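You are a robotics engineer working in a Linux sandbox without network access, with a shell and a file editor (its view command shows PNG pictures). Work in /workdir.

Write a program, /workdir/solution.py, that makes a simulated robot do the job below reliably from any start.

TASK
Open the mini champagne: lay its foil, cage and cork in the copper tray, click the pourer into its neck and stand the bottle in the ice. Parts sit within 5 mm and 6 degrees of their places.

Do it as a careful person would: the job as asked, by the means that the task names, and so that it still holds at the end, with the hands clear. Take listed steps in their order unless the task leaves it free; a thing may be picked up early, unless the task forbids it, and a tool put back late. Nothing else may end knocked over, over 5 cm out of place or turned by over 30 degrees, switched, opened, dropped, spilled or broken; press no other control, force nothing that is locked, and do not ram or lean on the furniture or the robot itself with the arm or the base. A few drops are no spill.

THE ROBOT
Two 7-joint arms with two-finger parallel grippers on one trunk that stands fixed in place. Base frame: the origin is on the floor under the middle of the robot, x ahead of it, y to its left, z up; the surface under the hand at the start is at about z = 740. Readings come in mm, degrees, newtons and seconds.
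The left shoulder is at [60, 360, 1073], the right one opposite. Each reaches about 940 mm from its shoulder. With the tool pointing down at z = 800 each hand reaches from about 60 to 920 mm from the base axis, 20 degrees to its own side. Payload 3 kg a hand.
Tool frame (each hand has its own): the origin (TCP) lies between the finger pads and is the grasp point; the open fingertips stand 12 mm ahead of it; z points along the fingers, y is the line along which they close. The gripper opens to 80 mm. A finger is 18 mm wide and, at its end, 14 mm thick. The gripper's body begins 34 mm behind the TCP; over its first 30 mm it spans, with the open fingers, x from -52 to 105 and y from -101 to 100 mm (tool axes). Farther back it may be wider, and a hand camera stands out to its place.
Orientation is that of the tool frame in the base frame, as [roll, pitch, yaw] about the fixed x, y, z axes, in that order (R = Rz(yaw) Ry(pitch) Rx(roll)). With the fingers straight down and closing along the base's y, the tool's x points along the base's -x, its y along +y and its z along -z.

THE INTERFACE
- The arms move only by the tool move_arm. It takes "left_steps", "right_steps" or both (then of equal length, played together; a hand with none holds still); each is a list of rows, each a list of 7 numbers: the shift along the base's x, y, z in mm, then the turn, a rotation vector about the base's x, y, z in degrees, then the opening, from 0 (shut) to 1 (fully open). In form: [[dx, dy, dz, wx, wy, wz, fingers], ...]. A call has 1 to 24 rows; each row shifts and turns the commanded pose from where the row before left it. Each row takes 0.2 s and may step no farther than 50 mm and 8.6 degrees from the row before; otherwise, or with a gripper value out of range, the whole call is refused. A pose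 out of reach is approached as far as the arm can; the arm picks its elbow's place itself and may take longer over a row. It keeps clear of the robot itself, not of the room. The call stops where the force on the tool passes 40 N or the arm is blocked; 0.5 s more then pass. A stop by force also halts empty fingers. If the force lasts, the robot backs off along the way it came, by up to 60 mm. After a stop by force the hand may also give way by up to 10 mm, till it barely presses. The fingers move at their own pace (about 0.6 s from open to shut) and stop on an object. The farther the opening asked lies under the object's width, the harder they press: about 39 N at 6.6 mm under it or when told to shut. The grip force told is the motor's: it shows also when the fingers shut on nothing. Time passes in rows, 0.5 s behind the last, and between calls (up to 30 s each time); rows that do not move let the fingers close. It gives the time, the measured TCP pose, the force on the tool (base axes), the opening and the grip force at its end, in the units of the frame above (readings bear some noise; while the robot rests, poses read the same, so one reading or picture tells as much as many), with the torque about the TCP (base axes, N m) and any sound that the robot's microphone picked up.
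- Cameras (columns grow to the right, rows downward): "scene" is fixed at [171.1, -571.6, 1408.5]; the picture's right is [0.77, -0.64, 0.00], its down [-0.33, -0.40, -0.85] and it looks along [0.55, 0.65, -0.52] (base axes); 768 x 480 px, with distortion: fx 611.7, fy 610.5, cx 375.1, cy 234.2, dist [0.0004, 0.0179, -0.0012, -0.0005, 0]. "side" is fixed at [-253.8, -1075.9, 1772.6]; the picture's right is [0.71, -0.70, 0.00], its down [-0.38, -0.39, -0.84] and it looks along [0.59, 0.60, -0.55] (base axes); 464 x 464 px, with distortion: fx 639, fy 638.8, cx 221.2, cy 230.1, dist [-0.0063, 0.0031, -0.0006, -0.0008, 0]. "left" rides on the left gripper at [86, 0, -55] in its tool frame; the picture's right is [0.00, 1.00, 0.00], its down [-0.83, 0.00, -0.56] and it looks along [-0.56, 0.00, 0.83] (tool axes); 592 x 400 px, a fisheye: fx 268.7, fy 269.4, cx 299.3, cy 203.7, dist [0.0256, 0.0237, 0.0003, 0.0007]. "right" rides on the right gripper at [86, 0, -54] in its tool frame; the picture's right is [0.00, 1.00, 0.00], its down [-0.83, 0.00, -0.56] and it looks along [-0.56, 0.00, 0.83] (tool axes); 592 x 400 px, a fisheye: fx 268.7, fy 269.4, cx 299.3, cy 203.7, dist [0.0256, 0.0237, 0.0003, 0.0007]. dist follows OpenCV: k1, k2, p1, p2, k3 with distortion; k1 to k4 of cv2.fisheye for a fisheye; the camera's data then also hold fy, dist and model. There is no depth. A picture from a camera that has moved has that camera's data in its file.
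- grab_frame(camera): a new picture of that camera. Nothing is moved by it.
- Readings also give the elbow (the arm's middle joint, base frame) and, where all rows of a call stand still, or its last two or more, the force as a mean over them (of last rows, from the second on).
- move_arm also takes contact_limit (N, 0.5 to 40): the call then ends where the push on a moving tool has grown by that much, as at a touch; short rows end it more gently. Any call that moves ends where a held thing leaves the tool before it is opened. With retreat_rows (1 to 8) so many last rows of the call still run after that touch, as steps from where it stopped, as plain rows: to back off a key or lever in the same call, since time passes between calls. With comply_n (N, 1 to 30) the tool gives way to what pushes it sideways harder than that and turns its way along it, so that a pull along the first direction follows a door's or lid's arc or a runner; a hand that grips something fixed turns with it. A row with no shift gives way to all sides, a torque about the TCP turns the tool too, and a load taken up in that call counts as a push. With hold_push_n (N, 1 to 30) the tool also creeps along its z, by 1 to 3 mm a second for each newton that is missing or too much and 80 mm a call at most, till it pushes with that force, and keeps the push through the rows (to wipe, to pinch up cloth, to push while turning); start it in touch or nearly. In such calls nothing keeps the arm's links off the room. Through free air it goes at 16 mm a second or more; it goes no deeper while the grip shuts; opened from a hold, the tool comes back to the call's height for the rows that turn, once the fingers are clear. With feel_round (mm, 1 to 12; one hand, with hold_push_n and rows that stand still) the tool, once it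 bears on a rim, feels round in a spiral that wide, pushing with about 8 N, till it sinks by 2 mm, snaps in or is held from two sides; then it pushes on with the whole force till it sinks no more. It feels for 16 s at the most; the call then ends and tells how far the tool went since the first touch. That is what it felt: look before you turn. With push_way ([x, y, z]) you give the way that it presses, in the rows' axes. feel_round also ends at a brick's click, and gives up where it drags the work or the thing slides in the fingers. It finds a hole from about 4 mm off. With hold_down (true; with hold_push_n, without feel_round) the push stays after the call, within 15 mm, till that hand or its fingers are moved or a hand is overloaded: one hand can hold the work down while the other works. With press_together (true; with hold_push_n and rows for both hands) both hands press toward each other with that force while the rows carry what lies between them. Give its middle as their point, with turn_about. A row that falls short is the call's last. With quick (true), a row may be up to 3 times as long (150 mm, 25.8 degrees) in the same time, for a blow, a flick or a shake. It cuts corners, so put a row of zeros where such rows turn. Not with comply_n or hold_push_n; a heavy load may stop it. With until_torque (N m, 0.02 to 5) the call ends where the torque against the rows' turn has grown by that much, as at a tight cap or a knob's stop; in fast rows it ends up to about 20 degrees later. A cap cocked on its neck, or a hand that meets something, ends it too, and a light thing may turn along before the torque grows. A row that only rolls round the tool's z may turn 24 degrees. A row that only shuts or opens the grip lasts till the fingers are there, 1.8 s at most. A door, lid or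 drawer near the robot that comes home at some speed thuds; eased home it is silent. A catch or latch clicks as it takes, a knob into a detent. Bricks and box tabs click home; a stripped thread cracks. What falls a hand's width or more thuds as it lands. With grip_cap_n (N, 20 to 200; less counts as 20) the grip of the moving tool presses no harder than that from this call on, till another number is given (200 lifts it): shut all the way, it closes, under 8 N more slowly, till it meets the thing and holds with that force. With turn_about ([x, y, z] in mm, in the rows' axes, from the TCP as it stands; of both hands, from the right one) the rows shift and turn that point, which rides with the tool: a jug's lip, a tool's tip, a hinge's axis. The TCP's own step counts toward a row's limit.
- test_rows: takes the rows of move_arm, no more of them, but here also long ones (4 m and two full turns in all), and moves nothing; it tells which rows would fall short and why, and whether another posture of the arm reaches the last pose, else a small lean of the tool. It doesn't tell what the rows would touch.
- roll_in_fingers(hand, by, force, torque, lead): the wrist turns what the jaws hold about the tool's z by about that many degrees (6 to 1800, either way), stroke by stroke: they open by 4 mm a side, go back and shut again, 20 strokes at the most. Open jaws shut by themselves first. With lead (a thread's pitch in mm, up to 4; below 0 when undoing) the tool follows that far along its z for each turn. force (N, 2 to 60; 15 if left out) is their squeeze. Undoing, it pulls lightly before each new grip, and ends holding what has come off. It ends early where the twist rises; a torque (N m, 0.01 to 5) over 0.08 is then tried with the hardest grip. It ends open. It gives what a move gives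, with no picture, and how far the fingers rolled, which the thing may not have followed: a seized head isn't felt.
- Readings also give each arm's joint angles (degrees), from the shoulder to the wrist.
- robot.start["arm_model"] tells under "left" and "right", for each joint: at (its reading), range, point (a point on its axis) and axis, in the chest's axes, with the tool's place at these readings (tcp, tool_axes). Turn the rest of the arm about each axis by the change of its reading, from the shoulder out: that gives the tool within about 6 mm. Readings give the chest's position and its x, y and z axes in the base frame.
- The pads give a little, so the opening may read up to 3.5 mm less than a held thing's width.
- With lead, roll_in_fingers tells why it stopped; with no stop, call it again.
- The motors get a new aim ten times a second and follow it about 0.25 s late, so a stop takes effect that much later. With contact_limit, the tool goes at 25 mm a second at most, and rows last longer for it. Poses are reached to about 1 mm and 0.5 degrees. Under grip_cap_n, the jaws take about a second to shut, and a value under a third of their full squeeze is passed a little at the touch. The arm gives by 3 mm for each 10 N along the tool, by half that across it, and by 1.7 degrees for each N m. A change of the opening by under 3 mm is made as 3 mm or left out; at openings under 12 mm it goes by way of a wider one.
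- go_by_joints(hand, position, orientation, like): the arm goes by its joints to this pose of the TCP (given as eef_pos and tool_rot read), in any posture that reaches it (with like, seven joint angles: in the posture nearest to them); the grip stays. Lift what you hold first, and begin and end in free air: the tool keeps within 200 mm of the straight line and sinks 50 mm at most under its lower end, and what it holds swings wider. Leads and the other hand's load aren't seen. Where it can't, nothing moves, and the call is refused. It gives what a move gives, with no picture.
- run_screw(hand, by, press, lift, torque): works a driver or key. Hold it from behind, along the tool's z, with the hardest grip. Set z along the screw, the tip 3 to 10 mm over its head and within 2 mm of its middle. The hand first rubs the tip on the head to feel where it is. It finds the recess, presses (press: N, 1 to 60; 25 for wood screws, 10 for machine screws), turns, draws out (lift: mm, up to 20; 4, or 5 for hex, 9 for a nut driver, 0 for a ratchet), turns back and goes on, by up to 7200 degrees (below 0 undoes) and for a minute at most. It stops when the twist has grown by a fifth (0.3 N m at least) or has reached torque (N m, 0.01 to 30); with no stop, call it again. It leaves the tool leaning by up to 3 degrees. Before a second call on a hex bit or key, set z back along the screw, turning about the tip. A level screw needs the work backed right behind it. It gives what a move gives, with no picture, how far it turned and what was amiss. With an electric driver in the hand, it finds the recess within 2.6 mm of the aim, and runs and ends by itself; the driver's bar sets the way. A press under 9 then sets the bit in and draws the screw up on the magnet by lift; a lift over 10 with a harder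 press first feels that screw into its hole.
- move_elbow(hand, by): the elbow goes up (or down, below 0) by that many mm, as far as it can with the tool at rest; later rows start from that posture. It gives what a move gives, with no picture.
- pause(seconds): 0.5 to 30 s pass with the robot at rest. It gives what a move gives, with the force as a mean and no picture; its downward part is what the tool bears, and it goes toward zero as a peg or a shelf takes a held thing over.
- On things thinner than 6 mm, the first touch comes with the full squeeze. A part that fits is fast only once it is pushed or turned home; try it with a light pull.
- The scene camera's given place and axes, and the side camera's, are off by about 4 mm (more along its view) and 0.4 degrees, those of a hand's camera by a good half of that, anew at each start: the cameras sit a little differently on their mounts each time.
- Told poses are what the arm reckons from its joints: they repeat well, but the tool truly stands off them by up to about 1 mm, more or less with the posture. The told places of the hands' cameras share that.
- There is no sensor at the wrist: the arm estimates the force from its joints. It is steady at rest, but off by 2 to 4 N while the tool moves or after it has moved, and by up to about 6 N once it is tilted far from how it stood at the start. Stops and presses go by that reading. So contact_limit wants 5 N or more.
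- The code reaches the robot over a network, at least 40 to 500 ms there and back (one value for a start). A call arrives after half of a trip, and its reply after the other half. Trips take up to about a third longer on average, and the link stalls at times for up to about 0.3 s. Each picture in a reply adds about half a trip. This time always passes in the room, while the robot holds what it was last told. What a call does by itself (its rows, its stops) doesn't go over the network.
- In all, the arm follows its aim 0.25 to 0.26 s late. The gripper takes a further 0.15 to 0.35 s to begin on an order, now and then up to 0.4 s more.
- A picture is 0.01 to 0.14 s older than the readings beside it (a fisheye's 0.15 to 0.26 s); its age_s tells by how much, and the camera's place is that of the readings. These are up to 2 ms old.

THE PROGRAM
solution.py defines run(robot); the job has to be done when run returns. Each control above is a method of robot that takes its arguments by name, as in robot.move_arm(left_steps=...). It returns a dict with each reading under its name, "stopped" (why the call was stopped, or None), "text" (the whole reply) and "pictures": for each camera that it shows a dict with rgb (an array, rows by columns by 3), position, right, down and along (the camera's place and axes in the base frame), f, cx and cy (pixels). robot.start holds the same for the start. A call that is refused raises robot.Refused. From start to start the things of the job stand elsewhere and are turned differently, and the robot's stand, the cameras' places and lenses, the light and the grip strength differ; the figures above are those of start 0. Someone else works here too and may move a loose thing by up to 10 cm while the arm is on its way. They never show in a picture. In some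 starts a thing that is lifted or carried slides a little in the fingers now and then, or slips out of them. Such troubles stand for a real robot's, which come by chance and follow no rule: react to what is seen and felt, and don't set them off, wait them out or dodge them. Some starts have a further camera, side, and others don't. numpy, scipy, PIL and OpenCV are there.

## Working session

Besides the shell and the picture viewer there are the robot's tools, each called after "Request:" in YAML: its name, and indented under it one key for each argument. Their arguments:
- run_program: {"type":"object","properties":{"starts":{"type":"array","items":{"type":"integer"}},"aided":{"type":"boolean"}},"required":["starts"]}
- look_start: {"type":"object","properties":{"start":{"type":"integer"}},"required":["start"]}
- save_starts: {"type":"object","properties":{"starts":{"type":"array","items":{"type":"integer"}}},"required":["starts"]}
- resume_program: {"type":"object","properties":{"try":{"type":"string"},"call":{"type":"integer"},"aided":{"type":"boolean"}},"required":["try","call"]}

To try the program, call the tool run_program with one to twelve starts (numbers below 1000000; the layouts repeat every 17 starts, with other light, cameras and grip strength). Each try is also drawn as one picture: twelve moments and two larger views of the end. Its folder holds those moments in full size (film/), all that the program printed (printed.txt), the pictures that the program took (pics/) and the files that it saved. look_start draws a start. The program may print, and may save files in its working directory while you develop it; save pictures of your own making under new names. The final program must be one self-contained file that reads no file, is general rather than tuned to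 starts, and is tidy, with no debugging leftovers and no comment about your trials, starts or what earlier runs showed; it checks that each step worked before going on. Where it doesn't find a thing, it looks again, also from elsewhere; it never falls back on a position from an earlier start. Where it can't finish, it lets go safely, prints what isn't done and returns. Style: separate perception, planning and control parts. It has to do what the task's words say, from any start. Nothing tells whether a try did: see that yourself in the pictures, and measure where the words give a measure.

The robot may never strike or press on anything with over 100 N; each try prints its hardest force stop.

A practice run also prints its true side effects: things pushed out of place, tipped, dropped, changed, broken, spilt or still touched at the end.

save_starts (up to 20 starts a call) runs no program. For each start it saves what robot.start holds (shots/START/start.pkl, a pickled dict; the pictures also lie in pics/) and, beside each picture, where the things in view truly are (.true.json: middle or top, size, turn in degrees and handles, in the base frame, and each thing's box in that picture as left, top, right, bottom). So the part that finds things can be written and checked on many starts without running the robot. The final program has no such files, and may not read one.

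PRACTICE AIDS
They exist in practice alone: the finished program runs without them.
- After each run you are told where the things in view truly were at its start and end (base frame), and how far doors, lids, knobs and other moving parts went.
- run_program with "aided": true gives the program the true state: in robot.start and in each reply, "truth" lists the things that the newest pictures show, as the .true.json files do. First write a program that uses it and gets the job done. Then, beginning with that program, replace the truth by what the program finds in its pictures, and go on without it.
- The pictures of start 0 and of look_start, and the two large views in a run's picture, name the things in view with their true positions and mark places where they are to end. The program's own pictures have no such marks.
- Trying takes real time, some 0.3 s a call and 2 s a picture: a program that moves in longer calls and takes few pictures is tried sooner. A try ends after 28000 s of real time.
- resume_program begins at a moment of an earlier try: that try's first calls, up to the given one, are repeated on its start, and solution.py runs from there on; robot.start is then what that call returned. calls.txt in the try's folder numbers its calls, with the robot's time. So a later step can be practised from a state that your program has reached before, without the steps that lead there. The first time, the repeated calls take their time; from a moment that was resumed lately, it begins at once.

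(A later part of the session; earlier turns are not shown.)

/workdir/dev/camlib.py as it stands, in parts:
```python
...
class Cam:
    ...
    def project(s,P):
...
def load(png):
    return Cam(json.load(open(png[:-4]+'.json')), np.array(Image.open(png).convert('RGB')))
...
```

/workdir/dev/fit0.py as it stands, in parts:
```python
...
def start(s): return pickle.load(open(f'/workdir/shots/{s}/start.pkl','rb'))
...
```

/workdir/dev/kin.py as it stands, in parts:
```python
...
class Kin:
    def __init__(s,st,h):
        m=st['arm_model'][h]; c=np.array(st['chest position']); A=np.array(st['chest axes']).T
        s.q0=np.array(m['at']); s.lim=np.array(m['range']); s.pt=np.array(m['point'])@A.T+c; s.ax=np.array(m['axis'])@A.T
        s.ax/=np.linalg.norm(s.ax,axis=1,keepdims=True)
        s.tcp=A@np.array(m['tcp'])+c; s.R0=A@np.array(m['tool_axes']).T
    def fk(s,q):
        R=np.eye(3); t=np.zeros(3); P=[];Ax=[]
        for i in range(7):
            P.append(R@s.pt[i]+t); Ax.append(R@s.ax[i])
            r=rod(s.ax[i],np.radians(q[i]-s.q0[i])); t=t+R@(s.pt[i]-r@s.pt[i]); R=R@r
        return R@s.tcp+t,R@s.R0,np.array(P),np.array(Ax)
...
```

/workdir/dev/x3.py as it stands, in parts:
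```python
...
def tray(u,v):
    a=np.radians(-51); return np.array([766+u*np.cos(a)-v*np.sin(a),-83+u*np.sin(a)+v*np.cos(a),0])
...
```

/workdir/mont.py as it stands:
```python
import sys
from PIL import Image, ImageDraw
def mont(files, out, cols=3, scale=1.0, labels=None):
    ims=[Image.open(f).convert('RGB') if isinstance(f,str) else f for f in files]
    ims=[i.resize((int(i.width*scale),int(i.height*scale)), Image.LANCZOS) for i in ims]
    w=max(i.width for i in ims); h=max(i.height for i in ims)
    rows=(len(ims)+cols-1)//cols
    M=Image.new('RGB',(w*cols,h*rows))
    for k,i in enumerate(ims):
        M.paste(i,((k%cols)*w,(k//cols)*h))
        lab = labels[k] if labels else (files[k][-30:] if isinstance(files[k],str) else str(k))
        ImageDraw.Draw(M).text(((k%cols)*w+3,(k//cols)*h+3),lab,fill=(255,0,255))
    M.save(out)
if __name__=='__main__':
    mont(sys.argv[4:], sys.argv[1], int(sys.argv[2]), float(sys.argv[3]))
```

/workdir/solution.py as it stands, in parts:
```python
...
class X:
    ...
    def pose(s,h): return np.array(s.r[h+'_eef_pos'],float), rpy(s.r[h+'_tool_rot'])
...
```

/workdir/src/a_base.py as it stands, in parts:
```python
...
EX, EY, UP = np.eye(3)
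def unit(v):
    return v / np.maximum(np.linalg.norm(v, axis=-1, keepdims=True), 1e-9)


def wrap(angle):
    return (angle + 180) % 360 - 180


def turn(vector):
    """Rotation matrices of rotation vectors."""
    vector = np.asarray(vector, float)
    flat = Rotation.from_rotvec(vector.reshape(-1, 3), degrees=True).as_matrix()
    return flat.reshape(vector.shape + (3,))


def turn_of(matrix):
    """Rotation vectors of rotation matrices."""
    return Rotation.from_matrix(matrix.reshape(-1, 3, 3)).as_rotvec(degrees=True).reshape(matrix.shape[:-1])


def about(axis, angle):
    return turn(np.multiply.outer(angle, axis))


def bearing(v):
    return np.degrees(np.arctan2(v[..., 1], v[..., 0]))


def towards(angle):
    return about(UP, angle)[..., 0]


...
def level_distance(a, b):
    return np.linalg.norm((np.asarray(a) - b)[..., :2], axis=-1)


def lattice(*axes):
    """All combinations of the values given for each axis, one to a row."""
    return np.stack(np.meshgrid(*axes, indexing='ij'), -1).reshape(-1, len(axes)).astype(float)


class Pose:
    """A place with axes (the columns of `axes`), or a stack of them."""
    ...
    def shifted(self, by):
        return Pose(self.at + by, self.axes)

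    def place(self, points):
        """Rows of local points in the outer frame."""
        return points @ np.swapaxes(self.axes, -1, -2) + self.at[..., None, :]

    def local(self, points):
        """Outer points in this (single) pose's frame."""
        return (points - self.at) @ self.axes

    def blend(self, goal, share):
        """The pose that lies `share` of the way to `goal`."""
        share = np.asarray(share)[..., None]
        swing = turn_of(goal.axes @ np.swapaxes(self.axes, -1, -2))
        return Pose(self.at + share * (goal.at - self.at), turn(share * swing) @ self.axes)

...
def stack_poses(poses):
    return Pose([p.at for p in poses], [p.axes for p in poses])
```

View /workdir/view/a.png

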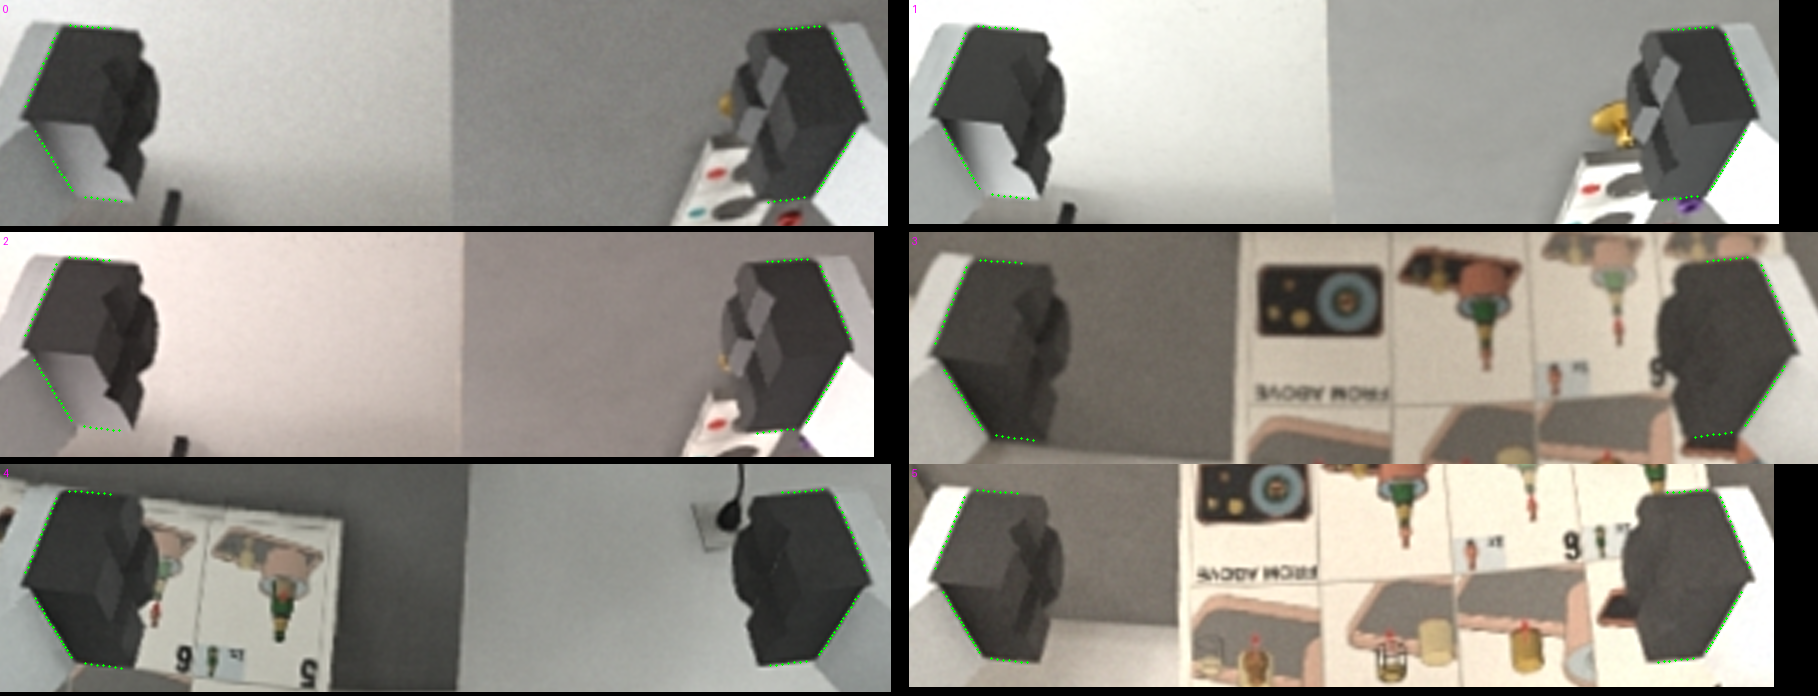

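```bash
cd /workdir
cat > src/b_kit.py <<'E'
# ======================================================================================
# Shapes of the kit and of the hand
# ======================================================================================

TABLE = 740.0


class Solid:
    """A slab with rounded corners: a box, cylinder, ring or ball, as its measures say."""

    def __init__(self, pose, half, corner=0.0, wall=0.0, pad=0.0):
        self.pose, self.half, self.corner, self.wall, self.pad = pose, np.asarray(half, float), corner, wall, pad

    def moved(self, pose):
        return Solid(pose @ self.pose, self.half, self.corner, self.wall, self.pad)

    def bounds(self):
        extent = np.abs(self.pose.axes) @ self.half + self.pad
        return self.pose.at - extent, self.pose.at + extent

    def distance(self, points):
        out = np.abs(self.pose.local(points)) - self.half
        x, y, z = out[..., 0] + self.corner, out[..., 1] + self.corner, out[..., 2]
        side = np.hypot(np.maximum(x, 0), np.maximum(y, 0)) + np.minimum(np.maximum(x, y), 0) - self.corner
        if self.wall:
            side = np.maximum(side, -side - self.wall)
        return np.hypot(np.maximum(side, 0), np.maximum(z, 0)) + np.minimum(np.maximum(side, z), 0) - self.pad

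    def skin(self, spacing):
        """Points on the surface of a box or cylinder."""
        points = lattice(*[np.linspace(-h, h, int(np.ceil(2 * h / spacing)) + 1) for h in self.half])
        points = points[np.any(np.abs(points) > self.half - 1e-6, axis=1)]
        if self.corner:
            points[:, :2] *= (self.corner / np.maximum(level_distance(points, 0), self.corner))[:, None]
        return self.pose.place(points)


def box(low, high):
    low, high = np.array(low, float), np.array(high, float)
    return Solid(Pose((low + high) / 2), (high - low) / 2)


def drum(radius, low, high, wall=0.0, x=0.0):
    return Solid(Pose((x, 0, (low + high) / 2)), (radius, radius, (high - low) / 2), radius, wall)


def ball(centre, radius):
    return Solid(Pose(centre), (0, 0, 0), pad=radius)


class Round:
    """A turned shape. Its profile runs from the foot up: (height, radius, paint from there on)."""

    def __init__(self, name, profile):
        self.name = name
        self.heights, self.radii = np.array([row[:2] for row in profile], float).T
        self.paints = [row[2] for row in profile]
        self.length, self.radius = self.heights[-1], self.radii.max()
        bands = zip(self.heights, self.heights[1:], self.radii, self.radii[1:])
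        self.solids = [drum(max(r0, r1), h0, h1) for h0, h1, r0, r1 in bands if h1 > h0]

    def radius_at(self, height):
        return np.interp(height, self.heights, self.radii)

    def middle(self, pose):
        return pose.at + pose.z * self.length / 2

    def rise(self, axis):
        """How high the foot's centre is when the shape rests with its axis along `axis`."""
        up = np.asarray(axis)[..., 2:]
        return np.max(self.radii * np.sqrt(np.maximum(1 - up * up, 0)) - self.heights * up, axis=-1)

    def resting(self, middle, axes, ground):
        """The pose with these axes and its middle over `middle` that rests on the ground."""
        at = middle - axes[..., 2] * self.length / 2
        return Pose(at * (1, 1, 0) + np.multiply.outer(ground + self.rise(axes[..., 2]), UP), axes)


BOTTLE = Round('bottle', [(0, 28, 'glass'), (95, 28, 'glass'), (105, 26.5, 'glass'), (122, 21.5, 'dark'),
                          (132, 18.5, 'gold'), (150, 15, 'gold'), (173, 13, 'glass'), (181, 13.5, 'glass'),
                          (186, 13.5, 'glass'), (190, 12.5, 'glass')])
FOIL = Round('foil', [(0, 17.7, 'gold'), (40, 17.7, 'gold'), (42.5, 15.5, 'gold')])
CAGE = Round('cage', [(0, 15.5, None), (26, 15.5, 'gold'), (35, 15.5, 'gold')])
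CORK = Round('cork', [(0, 8.7, 'cork'), (16, 8.7, 'cork'), (16, 13, 'cork'), (31, 13, 'cork'), (34, 11, 'cork')])
POURER = Round('pourer', [(0, 8.2, 'dark'), (18, 8.2, 'dark'), (18, 13.5, 'copper'), (35, 13.5, 'copper'),
                          (40, 7.5, 'copper'), (57, 6.5, 'copper'), (68, 8, 'copper')])
STAND = Round('stand', [(0, 22, 'cork'), (21, 22, 'cork')])


class Tray:
    """The tray with its ice bucket; x runs from the bucket to the flat part."""
    name = 'tray'
    half, corner, rim, floor = np.array([130.0, 75.0]), 20.0, 18.0, 4.0
    bucket_x, bucket_radius, bucket_top, well_radius, well_floor = -55.0, 62.0, 96.0, 30.0, 16.0
    solids = [Solid(Pose((0, 0, rim / 2)), (*half, rim / 2), corner, wall=8),
              Solid(Pose((0, 0, 0)), (*half, floor / 2), corner),
              drum(bucket_radius, 0, bucket_top, wall=bucket_radius - well_radius, x=bucket_x)]


TRAY = Tray()
HEAD_DOWN = about(EX, 180)

# Where each part sits on the bottle, and where the leaflet puts it in the tray.
ON_BOTTLE = {FOIL: Pose((0, 0, 170)), CAGE: Pose((0, 0, 175)), CORK: Pose((0, 0, 174)), POURER: Pose((0, 0, 172))}
IN_STAND = Pose((0, 0, 3))
IN_TRAY = {FOIL: Pose((40, 35, TRAY.floor)), CAGE: Pose((95, 25, TRAY.floor)),
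           CORK: Pose((65, -35, TRAY.floor + CORK.length), HEAD_DOWN),
           BOTTLE: Pose((TRAY.bucket_x, 0, TRAY.well_floor))}

FULL_OPENING = 80.0
HAND_BODY = [box((-17, -101, -52), (17, 101, -34)), box((-25, -101, -72), (25, 101, -52)),
             box((-32, -101, -110), (32, 101, -72)), box((-28, -95, -150), (28, 95, -110)),
             box((-52, -16, -81), (-25, 16, -45)), drum(44, -207, -108),
             Solid(Pose((91, 0, -67), about(EY, -34)), (14, 13, 14)),
             Solid(Pose((55, 0, -85), about(EY, -24)), (28, 5, 5))]


def fingers(width):
    return [box(*np.sort([(-9, side * (width / 2 + gap), z0), (9, side * (width / 2 + thick), z1)], axis=0))
            for side in (1, -1) for gap, thick, z0, z1 in ((0, 15, -12, 12), (6, 26, -34, -12))]


def hand_solids(tool, width):
    return [solid.moved(tool) for solid in HAND_BODY + fingers(width)]


def hand_frame(heading, tilt):
    """Tool axes that point down, tilted about the closing line towards `heading`.

    The camera is on the side that looks towards `heading`: underneath for a positive tilt.
    """
    return about(UP, heading) @ about(EY, -np.asarray(tilt, float)) @ np.diag([-1.0, 1.0, -1.0])

E
cat > dev/k1.py <<'E'
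from fit0 import *
from kin import Kin
st=start(3); k=Kin(st,'right')
for q,p in (([11.5,65.4,10.3,55.4,-11.0,60.3,-68.9],[806.3,-129.6,802.3]),([8.1,63.3,10.7,61.1,-11.5,56.5,-70.5],[806.5,-165.1,791.1]),([-14.2,85.9,79.3,52.9,-79.1,83.6,-210.0],[807.7,-130.5,847.8])):
    print(k.fk(q)[0]-p)
k=Kin(start(2),'right')
for q,p in (([-1.0,31.4,3.8,124.1,-4.8,24.6,-23.5],[616.9,-328.9,778.9]),([30.8,46.7,2.2,101.3,-56.9,76.6,-29.9],[599.1,-189.7,778.5])): print(k.fk(q)[0]-p)
print(st['arm_model']['left'])
k=Kin(st,'left'); p,R,P,A=k.fk(st['left_joint angles']); print(P,A,st['left_elbow'])
E
cd dev; python3 k1.py; python3 -c "
import json;print(open('../runs/011_start1/calls.txt').read()[:1500])"; grep -n "l p=" ../runs/010_start1/printed.txt | cut -c1-250
```

```text
[-0.31  0.23 -0.83]
[-0.25 -0.34  0.25]
[-0.29  0.14 -0.1 ]
[-0.52  0.34 -0.57]
[-0.19  0.85 -0.08]
{'at': [7.36, -11.54, 6.17, 121.44, 1.32, 70.05, 13.01], 'range': [[-164.0, 164.0], [-99.0, 99.0], [-164.0, 164.0], [6.0, 174.0], [-164.0, 164.0], [-33.0, 179.0], [-209.0, 119.0]], 'point': [[60.0, 360.0, 0.0], [60.0, 360.0, 0.0], [-2.7, 368.1, 309.6], [75.9, 349.0, 326.0], [454.6, 259.9, 272.4], [454.6, 259.9, 272.4], [540.4, 240.2, 165.4]], 'axis': [[0.0, 0.0, -1.0], [0.1282, 0.9918, 0.0], [0.1984, -0.0256, -0.9798], [0.2318, 0.9725, 0.0215], [-0.916, 0.2108, 0.3414], [0.2242, 0.9746, -0.0002], [0.0002, 0.0002, 1.0]], 'slides': [False, False, False, False, False, False, False], 'tcp': [540.4, 240.2, 65.4], 'tool_axes': [[-1.0, -0.001, 0.0002], [-0.001, 1.0, -0.0002], [-0.0002, -0.0002, -1.0]]}
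[[  59.9   360.1  1073.  ]
 [  59.9   360.1  1073.  ]
 [  -2.58  368.22 1382.64]
 [  76.01  349.02 1398.99]
 [ 454.6   259.45 1345.38]
 [ 454.6   259.45 1345.38]
 [ 540.47  239.66 1238.46]] [[ 0.    0.   -1.  ]
 [ 0.13  0.99  0.  ]
 [ 0.2  -0.03 -0.98]
 [ 0.23  0.97  0.02]
 [-0.92  0.21  0.34]
 [ 0.23  0.97  0.  ]
 [-0.    0.    1.  ]] [75.9, 349.0, 1398.9]
1 1.2 s move_arm
2 4.6 s move_arm
3 5.4 s move_arm
4 5.5 s grab_frame
5 7.7 s move_arm
6 9.3 s move_arm
7 9.4 s grab_frame
8 12.4 s move_arm
9 13.9 s move_arm
10 14.1 s grab_frame
11 16.5 s move_arm
12 17.3 s move_arm
13 17.4 s grab_frame

8:   l p=[518.6, 154.5, 1119.9] r=[-153.5, -32.3, -160.5] F=[2.1, 0.4, 2.5] M=[0.04, -0.14, -0.14] w=80.1 g=0.1 q=[7.5, -3.5, 2.5, 118.7, 39.3, 81.8, 25.4]
13:   l p=[518.1, 149.4, 1122.9] r=[-152.6, -33.8, -159.7] F=[1.6, 0.9, 3.8] M=[0.2, -0.07, -0.13] w=80.1 g=0.0 q=[7.5, -3.5, 2.5, 118.7, 40.9, 82.1, 26.4]
16:   l p=[516.8, 147.5, 1125.6] r=[-152.7, -34.4, -159.5] F=[1.1, 2.1, 3.6] M=[0.07, -0.26, -0.01] w=80.1 g=0.0 q=[7.6, -3.5, 2.5, 118.5, 41.2, 82.6, 27.1]
21:   l p=[516.3, 145.6, 1126.1] r=[-152.8, -34.0, -159.4] F=[0.7, 0.6, 2.5] M=[0.24, -0.27, -0.21] w=80.1 g=0.0 q=[7.8, -3.9, 2.7, 118.8, 41.1, 82.2, 27.3]
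24:   l p=[517.5, 140.9, 1131.8] r=[-151.3, -36.4, -158.5] F=[0.2, 2.4, 2.5] M=[-0.01, -0.26, -0.18] w=80.1 g=0.0 q=[7.6, -3.4, 2.5, 118.2, 43.5, 83.1, 28.5]
27:   l p=[516.4, 137.7, 1133.7] r=[-150.8, -37.3, -158.4] F=[1.3, 0.4, 2.3] M=[0.15, -0.12, -0.21] w=80.1 g=0.0 q=[7.7, -3.5, 2.5, 118.4, 44.5, 83.3, 28.9]
32:   l p=[514.4, 134.8, 1133.4] r=[-150.9, -37.5, -158.7] F=[0.5, 0.5, 2.4] M=[0.18, -0.24, -0.29] w=80.1 g=0.0 q=[7.9, -3.6, 2.7, 118.5, 44.5, 83.5, 29.1]
35:   l p=[516.4, 129.5, 1139.0] r=[-149.7, -40.4, -156.6] F=[0.4, -0.1, 3.0] M=[0.31, -0.09, -0.33] w=80.1 g=0.0 q=[7.7, -3.3, 2.5, 118.2, 47.4, 83.9, 31.3]
38:   l p=[515.8, 126.5, 1142.7] r=[-149.3, -41.5, -156.3] F=[1.3, 0.0, 2.3] M=[0.19, -0.06, -0.42] w=80.1 g=0.1 q=[7.7, -3.3, 2.5, 118.1, 48.4, 84.4, 32.1]
```

```bash
cd /workdir/src; cat > d_plan.py <<'E'
# ======================================================================================
# Planning
# ======================================================================================

LEAST_GAP = 2.5         # between the hand and anything that it is not to touch
ROOMY_GAP = 14.0        # more room than this gains nothing
FAR = 60.0              # distances are not worked out beyond this
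ROW_SHIFT, ROW_TURN = 35.0, 7.0
HEADINGS = np.arange(0.0, 360.0, 10.0)


class NoWay(Exception):
    """No motion was found that is in reach and clear of everything."""


class Arm:
    """Kinematics of one arm, for stacks of joint angles."""

    def __init__(self, start, side):
        model = start['arm_model'][side]
        chest = Pose(start['chest position'], np.array(start['chest axes']).T)
        self.side = side
        self.zero = np.array(model['at'])
        self.low, self.high = np.array(model['range']).T
        self.points = chest.place(np.array(model['point']))
        self.axes = unit(np.array(model['axis']) @ chest.axes.T)
        self.tool = chest @ Pose(model['tcp'], Rotation.from_matrix(np.array(model['tool_axes']).T).as_matrix())
        self.shoulder = self.points[0]
        self.inward = -np.sign(self.shoulder[1])
        self.cross = np.cross(np.eye(3), self.axes[:, None])
        # The left elbow is carried well inside its shoulder: lamps and walls stand close on that side.
        self.swing = 130.0 if side == 'left' else 0.0

    def forward(self, joints):
        """The tool's pose, and a point and the axis of each joint."""
        angle = np.radians(joints - self.zero)[..., None, None]
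        spins = np.eye(3) + np.sin(angle) * self.cross + (1 - np.cos(angle)) * (self.cross @ self.cross)
        shifts = self.points - (spins @ self.points[..., None])[..., 0]
        rot, at = np.eye(3), np.zeros(3)
        points, axes = [], []
        for i in range(7):
            at, rot = at + (rot @ shifts[..., i, :, None])[..., 0], rot @ spins[..., i, :, :]
            points.append(at + rot @ self.points[i])
            axes.append(rot @ self.axes[i])
        return Pose(at, rot) @ self.tool, np.stack(points, -2), np.stack(axes, -2)

    def approach(self, joints, goal, rounds, swing=None):
        """Joint angles that put the tool at `goal`, and by how far they miss it."""
        for _ in range(rounds):
            tool, points, axes = self.forward(joints)
            miss = np.concatenate([goal.at - tool.at, 3.5 * turn_of(goal.axes @ np.swapaxes(tool.axes, -1, -2))], -1)
            slopes = np.concatenate([np.cross(axes, tool.at[..., None, :] - points), 200 * axes], -1)
            inverse = slopes @ np.linalg.inv(np.swapaxes(slopes, -1, -2) @ slopes + 30 * np.eye(6))
            step = (inverse @ miss[..., None])[..., 0]
            if swing is not None:
                inward = self.inward * unit(np.cross(UP, points[..., 5, :] - self.shoulder))
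                elbow = points[..., 3, :] - self.shoulder
                pull = np.sum(np.cross(axes, elbow[..., None, :]) * inward[..., None, :], -1) * (np.arange(7) < 3)
                pull = pull - (inverse @ (np.swapaxes(slopes, -1, -2) @ pull[..., None]))[..., 0]
                lack = swing - np.sum(elbow * inward, -1)
                step = step + pull * (lack / (np.sum(pull * pull, -1) + 5000))[..., None]
            step = np.degrees(step)
            joints = joints + step * 20 / np.maximum(np.abs(step).max(-1, keepdims=True), 20)
            joints = np.clip(joints, self.low, self.high)
        return joints, np.linalg.norm(miss, axis=-1)

    def solve(self, goals):
        """A natural posture for each goal, and its strain (infinite if out of reach)."""
        joints = np.tile([self.swing / 3, 30, -self.swing / 3, 100, 0, 60, 0.0], (len(goals), 1))
        now = self.forward(joints[0])[0]
        swing = wrap(bearing(goals.at - 200 * goals.z - self.shoulder) - bearing(now.at - self.shoulder))
        joints[:, 0] += swing * self.axes[0, 2]
        now, _, axes = self.forward(joints)
        middle = (self.low[6] + self.high[6]) / 2
        roll = np.sum(turn_of(goals.axes @ np.swapaxes(now.axes, -1, -2)) * axes[:, 6], -1)
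        joints[:, 6] = middle + 0.8 * wrap(roll - middle)
        joints, _ = self.approach(joints, goals, 22, self.swing)
        joints, miss = self.approach(joints, goals, 4)
        return joints, np.where(miss < 1, self.strain(joints), np.inf)

    def track(self, joints, path):
        """The postures that rows along `path` lead to, and the worst strain among them."""
        postures, worst = [], 0.0
        for goal in path:
            reached, miss = self.approach(joints, goal, 4)
            worst = max(worst, self.strain(reached))
            if miss > 1.5 or np.abs(reached - joints).max() > 25 or worst == np.inf:
                return None, np.inf
            postures.append(joints := reached)
        return np.array(postures), worst

    def strain(self, joints):
        """Zero for an easy posture; grows near the joints' ends and at full stretch."""
        low, high = self.low.copy(), self.high.copy()
        low[3], high[5] = 28.0, 150.0
        room = np.minimum(joints - low, high - joints)
        return np.where(room.min(-1) < 7, np.inf, np.sum(np.maximum(1 - room / 28, 0) ** 2, -1))

    def links(self, joints):
        """Balls that cover the arm from the elbow to the wrist: centres and radii."""
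        tool, points, axes = self.forward(joints)
        elbow, wrist, along, across = points[..., 3, :], points[..., 5, :], axes[..., 4, :], axes[..., 5, :]
        back = along * np.sign(np.sum(along * (elbow - wrist), -1, keepdims=True))
        balls = [(elbow + 58 * axes[..., 3, :], 60), (elbow - 58 * axes[..., 3, :], 60),
                 (points[..., 2, :] * 0.8 + self.shoulder * 0.2, 65), (wrist + 300 * back, 65), (wrist + 215 * back, 62),
                 (wrist + 150 * back - 70 * across, 45), (wrist + 80 * back - 80 * across, 45),
                 (wrist - 70 * across, 60), (wrist, 58), (tool.at - 215 * tool.z, 52)]
        return np.stack([centre for centre, _ in balls], -2), np.array([radius for _, radius in balls], float)

    def solids(self, joints, width):
        centres, radii = self.links(joints)
        return hand_solids(self.forward(joints)[0], width) + [ball(*pair) for pair in zip(centres, radii)]


def clearance(solids, points, radii=0.0):
    """The least distance from each row of points (or balls) to the solids."""
    flat = points.reshape(-1, 3)
    radii = np.broadcast_to(radii, points.shape[:-1]).reshape(-1)
    least = np.minimum(flat[:, 2] - radii - (TABLE - 1.5), FAR)
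    margin = FAR + radii.max()
    for solid in solids:
        low, high = solid.bounds()
        near = np.flatnonzero(flat[:, 2] < high[2] + margin)
        for k in (0, 1):
            near = near[np.abs(flat[near, k] - (low[k] + high[k]) / 2) < (high[k] - low[k]) / 2 + margin]
        if len(near):
            least[near] = np.minimum(least[near], solid.distance(flat[near]) - radii[near])
    return least.reshape(points.shape[:-1]).min(-1)


BODY_SKIN = np.concatenate([solid.skin(9 if solid.bounds()[1][2] > -60 else 15) for solid in HAND_BODY])
BODY_SKIN = BODY_SKIN[np.min([solid.distance(BODY_SKIN) for solid in HAND_BODY], axis=0) > -0.5]
FINGER_ROOM = 5.0       # fingers need less room than the rest: they work next to things


def hand_gap(solids, tools, width):
    """How much room the hand has at each of these poses."""
    finger_skin = np.concatenate([solid.skin(9) for solid in fingers(width)])
    finger_gap = clearance(solids, tools.place(finger_skin))
    return np.minimum(clearance(solids, tools.place(BODY_SKIN)),
                      np.where(finger_gap < LEAST_GAP, finger_gap, finger_gap + FINGER_ROOM))


def crowding(gap):
    return np.where(gap < LEAST_GAP, np.inf, 2 * np.maximum(1 - gap / ROOMY_GAP, 0) ** 2)


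def sweep(a, b, long_way=False, shift=ROW_SHIFT, swing=ROW_TURN):
    """Poses from a to b that turn about the vertical and tilt about the closing line."""
    spin = wrap(bearing(b.axes[:, 1]) - bearing(a.axes[:, 1]))
    spin -= 360 * np.sign(spin) * long_way
    rest = turn_of((about(UP, spin) @ a.axes).T @ b.axes)
    rows = max(np.linalg.norm(b.at - a.at) / shift, (abs(spin) + np.linalg.norm(rest)) / swing, 1)
    share = np.linspace(0, 1, int(np.ceil(rows)) + 1)[1:]
    return list(Pose(a.at + np.outer(share, b.at - a.at), about(UP, share * spin) @ a.axes @ turn(np.outer(share, rest))))


def line(*poses):
    return [pose for a, b in zip(poses, poses[1:]) for pose in sweep(a, b)]


def at_least(pose, height):
    return pose.shifted(UP * max(height - pose.at[2], 0))


@dataclass
class Load:
    """A thing in the hand."""
    shape: Round
    pose: Pose      # in the tool's frame
    width: float    # the opening that lets it go

    def gap(self, solids, tools):
        heights = np.linspace(0, self.shape.length, 3 + int(self.shape.length // 12))
        rings = np.concatenate([towards(HEADINGS[::4]) * self.shape.radius_at(h) + UP * h for h in heights])
        return clearance(solids, (tools @ self.pose).place(rings))


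@dataclass
class Transfer:
    """How a thing is taken from where it is to a goal."""
    load: Load
    pick: Pose          # the tool's pose at the grasp
    before: Pose        # where the tool waits and looks before it
    posture: np.ndarray
    lift: float
    place: Pose
    cost: float
    drop: float = 0.0   # how far above its support the thing is let go


class Planner:
    """Finds motions for one arm among the given solids."""

    def __init__(self, arm, solids):
        self.arm, self.solids = arm, solids

    def arm_gap(self, postures):
        return clearance(self.solids, *self.arm.links(postures))

    def outreach(self, postures):
        """How far the arm stands out beyond its shoulder's side of the robot."""
        centres, radii = self.arm.links(postures)
        return np.max((self.arm.shoulder[1] - centres[..., 1]) * self.arm.inward + radii, -1)

    def rate(self, tools, width, also=()):
        """The cost of each tool pose, and a posture for it."""
        cost = crowding(hand_gap(self.solids + list(also), tools, width))
        postures, free = np.zeros((len(tools), 7)), np.isfinite(cost)
        if free.any():
            postures[free], strain = self.arm.solve(tools[free])
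            cost[free] += strain + crowding(self.arm_gap(postures[free]) / 2)
            if self.arm.swing:
                cost[free] += crowding((90 - self.outreach(postures[free])) / 3)
        return cost, postures

    def follow(self, joints, path, width, load=None, spare=0.0):
        """The cost of a path from this posture, and the posture at its end."""
        postures, cost = self.arm.track(joints, path)
        if postures is None:
            return np.inf, None
        tools = stack_poses(path)
        gap = min(hand_gap(self.solids, tools, width).min(), self.arm_gap(postures).min() / 2)
        if load:
            gap = min(gap, load.gap(self.solids, tools).min())
        if self.arm.swing:
            gap = min(gap, (max(90, self.outreach(joints) + 10) - self.outreach(postures).max()) / 3 + spare)
        return cost + crowding(gap - spare), postures[-1]

    def route(self, joints, start, goal, width, load=None):
        """The lowest good way through the air: its cost, its poses and the posture at its end."""
        best = np.inf, None, None
        spin = wrap(bearing(goal.axes[:, 1]) - bearing(start.axes[:, 1]))
        low, high = sorted((start.at[2], goal.at[2]))
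        for long_way in (False, True)[:1 + (abs(spin) > 50)]:
            for height in (low, (low + high) / 2, high, high + 40, high + 100, high + 170):
                a, b = at_least(start, height), at_least(goal, height)
                path = line(start, a)[:-1] + [a] * (a.at[2] > start.at[2]) + sweep(a, b, long_way)
                path += line(b, goal) * (b.at[2] > goal.at[2])
                cost, posture = self.follow(joints, path, width, load, spare=3)
                cost += (height - low) / 400 + long_way * 0.3
                if cost < best[0]:
                    best = cost, path, posture
                if best[0] < (height - low) / 400 + 0.5:
                    return best
        return best

    def swing_clear(self, joints, goal, width):
        """Whether the arm can go straight by its joints from one posture to the other."""
        steps = max(int(np.abs(goal - joints).max() / 4), 2)
        postures = np.linspace(joints, goal, steps + 1)
        tools = self.arm.forward(postures)[0]
        straight = np.linspace(tools.at[0], tools.at[-1], steps + 1)
        gaps = np.minimum(hand_gap(self.solids, tools, width), self.arm_gap(postures))
        wide = self.arm.swing and self.outreach(postures).max() > max(90, self.outreach(joints) + 3)
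        return (gaps.min() >= min(30, gaps[0] - 1, gaps[-1] - 1) and gaps.min() > ROOMY_GAP and not wide
                and np.linalg.norm(tools.at - straight, axis=1).max() < 160
                and tools.at[:, 2].min() > straight[:, 2].min() - 35)

    def journey(self, joints, posture, width):
        """How an empty hand gets into a posture: rows up, postures to swing through, rows down."""
        start, goal = self.arm.forward(joints)[0], self.arm.forward(posture)[0]
        for height in TABLE + np.array([0, 160, 220, 280, 340, 400]):
            up, down = line(start, at_least(start, height)), line(goal, at_least(goal, height))
            rise_cost, first = self.follow(joints, up, width)
            sink_cost, last = self.follow(posture, down, width)
            if first is None or last is None or sink_cost == np.inf:
                continue
            tools = [self.arm.forward(q)[0] for q in (first, last)]
            middle = self.arm.approach((first + last) / 2, Pose(tools[0].blend(tools[1], 0.5).at + 30 * UP,
                                                               self.arm.forward((first + last) / 2)[0].axes), 10)[0]
            for stops in ([last], [middle, last]):
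                if all(self.swing_clear(a, b, width) for a, b in zip([first] + stops, stops)):
                    return up * (start.at[2] < height), stops, line(tools[1], goal)
        raise NoWay(f'the {self.arm.side} arm has no clear way')

E
cat > /workdir/dev/k2.py <<'E'
import sys,pickle,time; sys.path.insert(0,'/workdir')
from mont import mont
from PIL import Image
exec(''.join(open('/workdir/src/'+f).read() for f in ('a_base.py','b_kit.py','d_plan.py')))
from camlib import load
np.set_printoptions(precision=1,suppress=True,linewidth=200)
st=pickle.load(open('/workdir/shots/1/start.pkl','rb'))
L=Arm(st,'left'); Rr=Arm(st,'right'); print(len(BODY_SKIN))
ims=[]
for f in ('005','012'):
    c=load(f'../runs/011_start1/pics/{f}_right.png'); im=cv2.resize(c.rgb,None,fx=2,fy=2); q=np.array(st['left_joint angles'])
    for p,r in zip(*L.links(q)):
        u=c.project(p)*2; cv2.circle(im,tuple(int(x) for x in u),int(2*270*r/np.linalg.norm(p-c.pos)),(255,0,0),1)
    for u in c.project(L.forward(q)[0].place(BODY_SKIN))*2: im[int(u[1]),int(u[0])]=(0,255,0)
    ims.append(Image.fromarray(im[100:600,400:]))
for f,arm in (('scene',Rr),('side',Rr)):
    c=load(f'../shots/1/pics/000_{f}.png'); im=c.rgb.copy()
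    for arm in (L,Rr):
      q=np.array(st[arm.side+'_joint angles'])
      for p,r in zip(*arm.links(q)):
        u=c.project(p); cv2.circle(im,tuple(int(x) for x in u),int(c.fx*r/np.linalg.norm(p-c.pos)),(255,0,0),1)
    ims.append(Image.fromarray(im))
mont(ims,'../view/a.png',2)
g=lattice(HEADINGS,[-60,-30,0,30,60]); tools=Pose((700,-100,790),hand_frame(g[:,0],g[:,1]))
t=time.time(); q,s=Rr.solve(tools); print(time.time()-t); print(s.reshape(36,5).T); print(q[::23])
g=lattice(HEADINGS,[-90,-70]); tools=Pose((700,150,825),hand_frame(g[:,0],g[:,1]))
q,s=L.solve(tools); print(s.reshape(36,2).T); P=Planner(L,[]); print(np.c_[g,q,P.outreach(q),L.forward(q)[1][:,3]][np.isfinite(s)][::2]); print(P.outreach(np.array(st['left_joint angles'])))
E
cd ../dev; python3 k2.py
```

```text
1460
0.03234434127807617
[[inf inf inf inf inf inf inf inf inf 0.6 0.  0.  0.  0.  0.  0.  0.  0.  inf inf inf inf 0.1 0.  0.  0.  0.  0.  0.  0.  0.  0.1 inf inf inf inf]
 [0.2 inf inf inf 0.4 0.1 0.  0.  0.  0.  0.  0.  0.  0.  0.  0.  0.  0.  0.  0.  0.  inf inf inf 0.  0.  0.  0.  0.  0.  0.  0.  0.  0.  0.  0. ]
 [0.  0.  0.  0.  0.  0.  0.  0.  0.  0.  0.  0.  0.  0.  0.  0.  0.  0.  0.  0.  0.  0.1 0.4 inf inf inf inf inf 0.2 0.  0.  0.  0.  0.  0.  0. ]
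 [0.  0.  0.  0.  0.  0.  0.  0.  0.  0.  0.  0.  0.  0.  0.  0.  0.  0.  0.2 inf inf inf 0.6 0.7 inf inf inf inf inf inf inf inf 0.4 0.2 0.1 0. ]
 [inf inf inf inf inf inf 0.  0.  0.  0.  0.  0.  0.  0.1 inf inf inf inf inf inf inf inf inf inf inf inf inf inf inf inf inf inf inf inf inf inf]]
[[  13.7   86.2   10.1   20.9    7.1  128.2   21.5]
 [  26.8   44.2    0.   103.7   67.3    7.1  -78.6]
 [  28.4   55.7    0.    74.4  -28.4   68.   -46.6]
 [   8.7   73.7    0.    48.8   48.1   96.4 -133.5]
 [  22.1   46.7    0.    91.8   -0.    41.5 -157.9]
 [  19.    43.5    0.   104.9  129.8   35.5   27.6]
 [  36.5   56.2  -11.5   75.   -18.1   65.6  119. ]
 [  16.    57.4    0.    70.8   25.9   71.6   43.4]]
[[inf inf inf inf inf inf inf inf 0.1 0.  0.  0.  0.1 0.5 inf inf inf inf inf inf 0.  0.  0.  0.  0.  0.4 inf inf inf inf inf inf inf inf inf inf]
 [inf inf inf inf inf inf inf 0.1 0.  0.  0.  0.  0.  0.  0.4 inf inf inf inf inf 0.  0.  0.  0.  0.  0.  0.4 inf inf inf inf inf inf inf inf inf]]
[[  70.   -70.    38.8   79.2  -61.    76.2  115.3  121.    42.5   31.7  353.1  217.3 1092.9]
 [  80.   -70.    38.5   68.3  -50.8   86.6  109.   108.4   41.    40.9  344.8  215.6 1141.6]
 [  90.   -70.    39.6   61.5  -46.2   95.5  110.7   98.8   40.8   43.9  333.1  211.9 1173.9]
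 [ 100.   -70.    41.7   56.6  -44.   103.   115.9   90.3   40.8   40.9  319.6  205.7 1197.4]
 [ 110.   -70.    44.6   53.   -42.9  109.   123.3   82.5   40.9   31.7  305.1  197.2 1214.8]
 [ 120.   -70.    48.1   50.5  -42.4  113.5  132.2   75.    40.7   16.9  290.2  186.9 1227.1]
 [ 130.   -70.    51.9   48.9  -42.2  116.4  142.2   67.4   40.4   -3.3  275.4  175.4 1234.9]
 [ 200.   -90.    66.7   57.   -39.2  109.1 -109.    52.9   -6.4 -129.7  226.4  105.3 1191.7]
 [ 210.   -90.    67.8   59.5  -39.9  105.2  -92.8   53.6  -16.8 -136.6  224.    98.2 1178.9]
 [ 220.   -90.    68.8   63.   -41.   100.2  -76.7   56.4  -27.  -144.9  222.7   90.9 1161.2]
 [ 230.   -90.    69.7   67.8  -43.1   93.8  -60.7   61.   -36.9 -154.5  222.1   83.8 1136.6]
 [ 240.   -90.    70.9   74.9  -47.4   85.5  -43.8   67.1  -46.8 -165.6  221.9   77.9 1101.6]
 [ 250.   -90.    73.4   87.7  -58.7   74.7  -20.5   74.7  -59.5 -177.   218.6   76.2 1043.1]
 [ 260.   -70.    72.8   88.9  -67.5   71.9    8.1   76.4  -72.3 -176.4  226.7   80.4 1047.3]]
107.72144505076875
```

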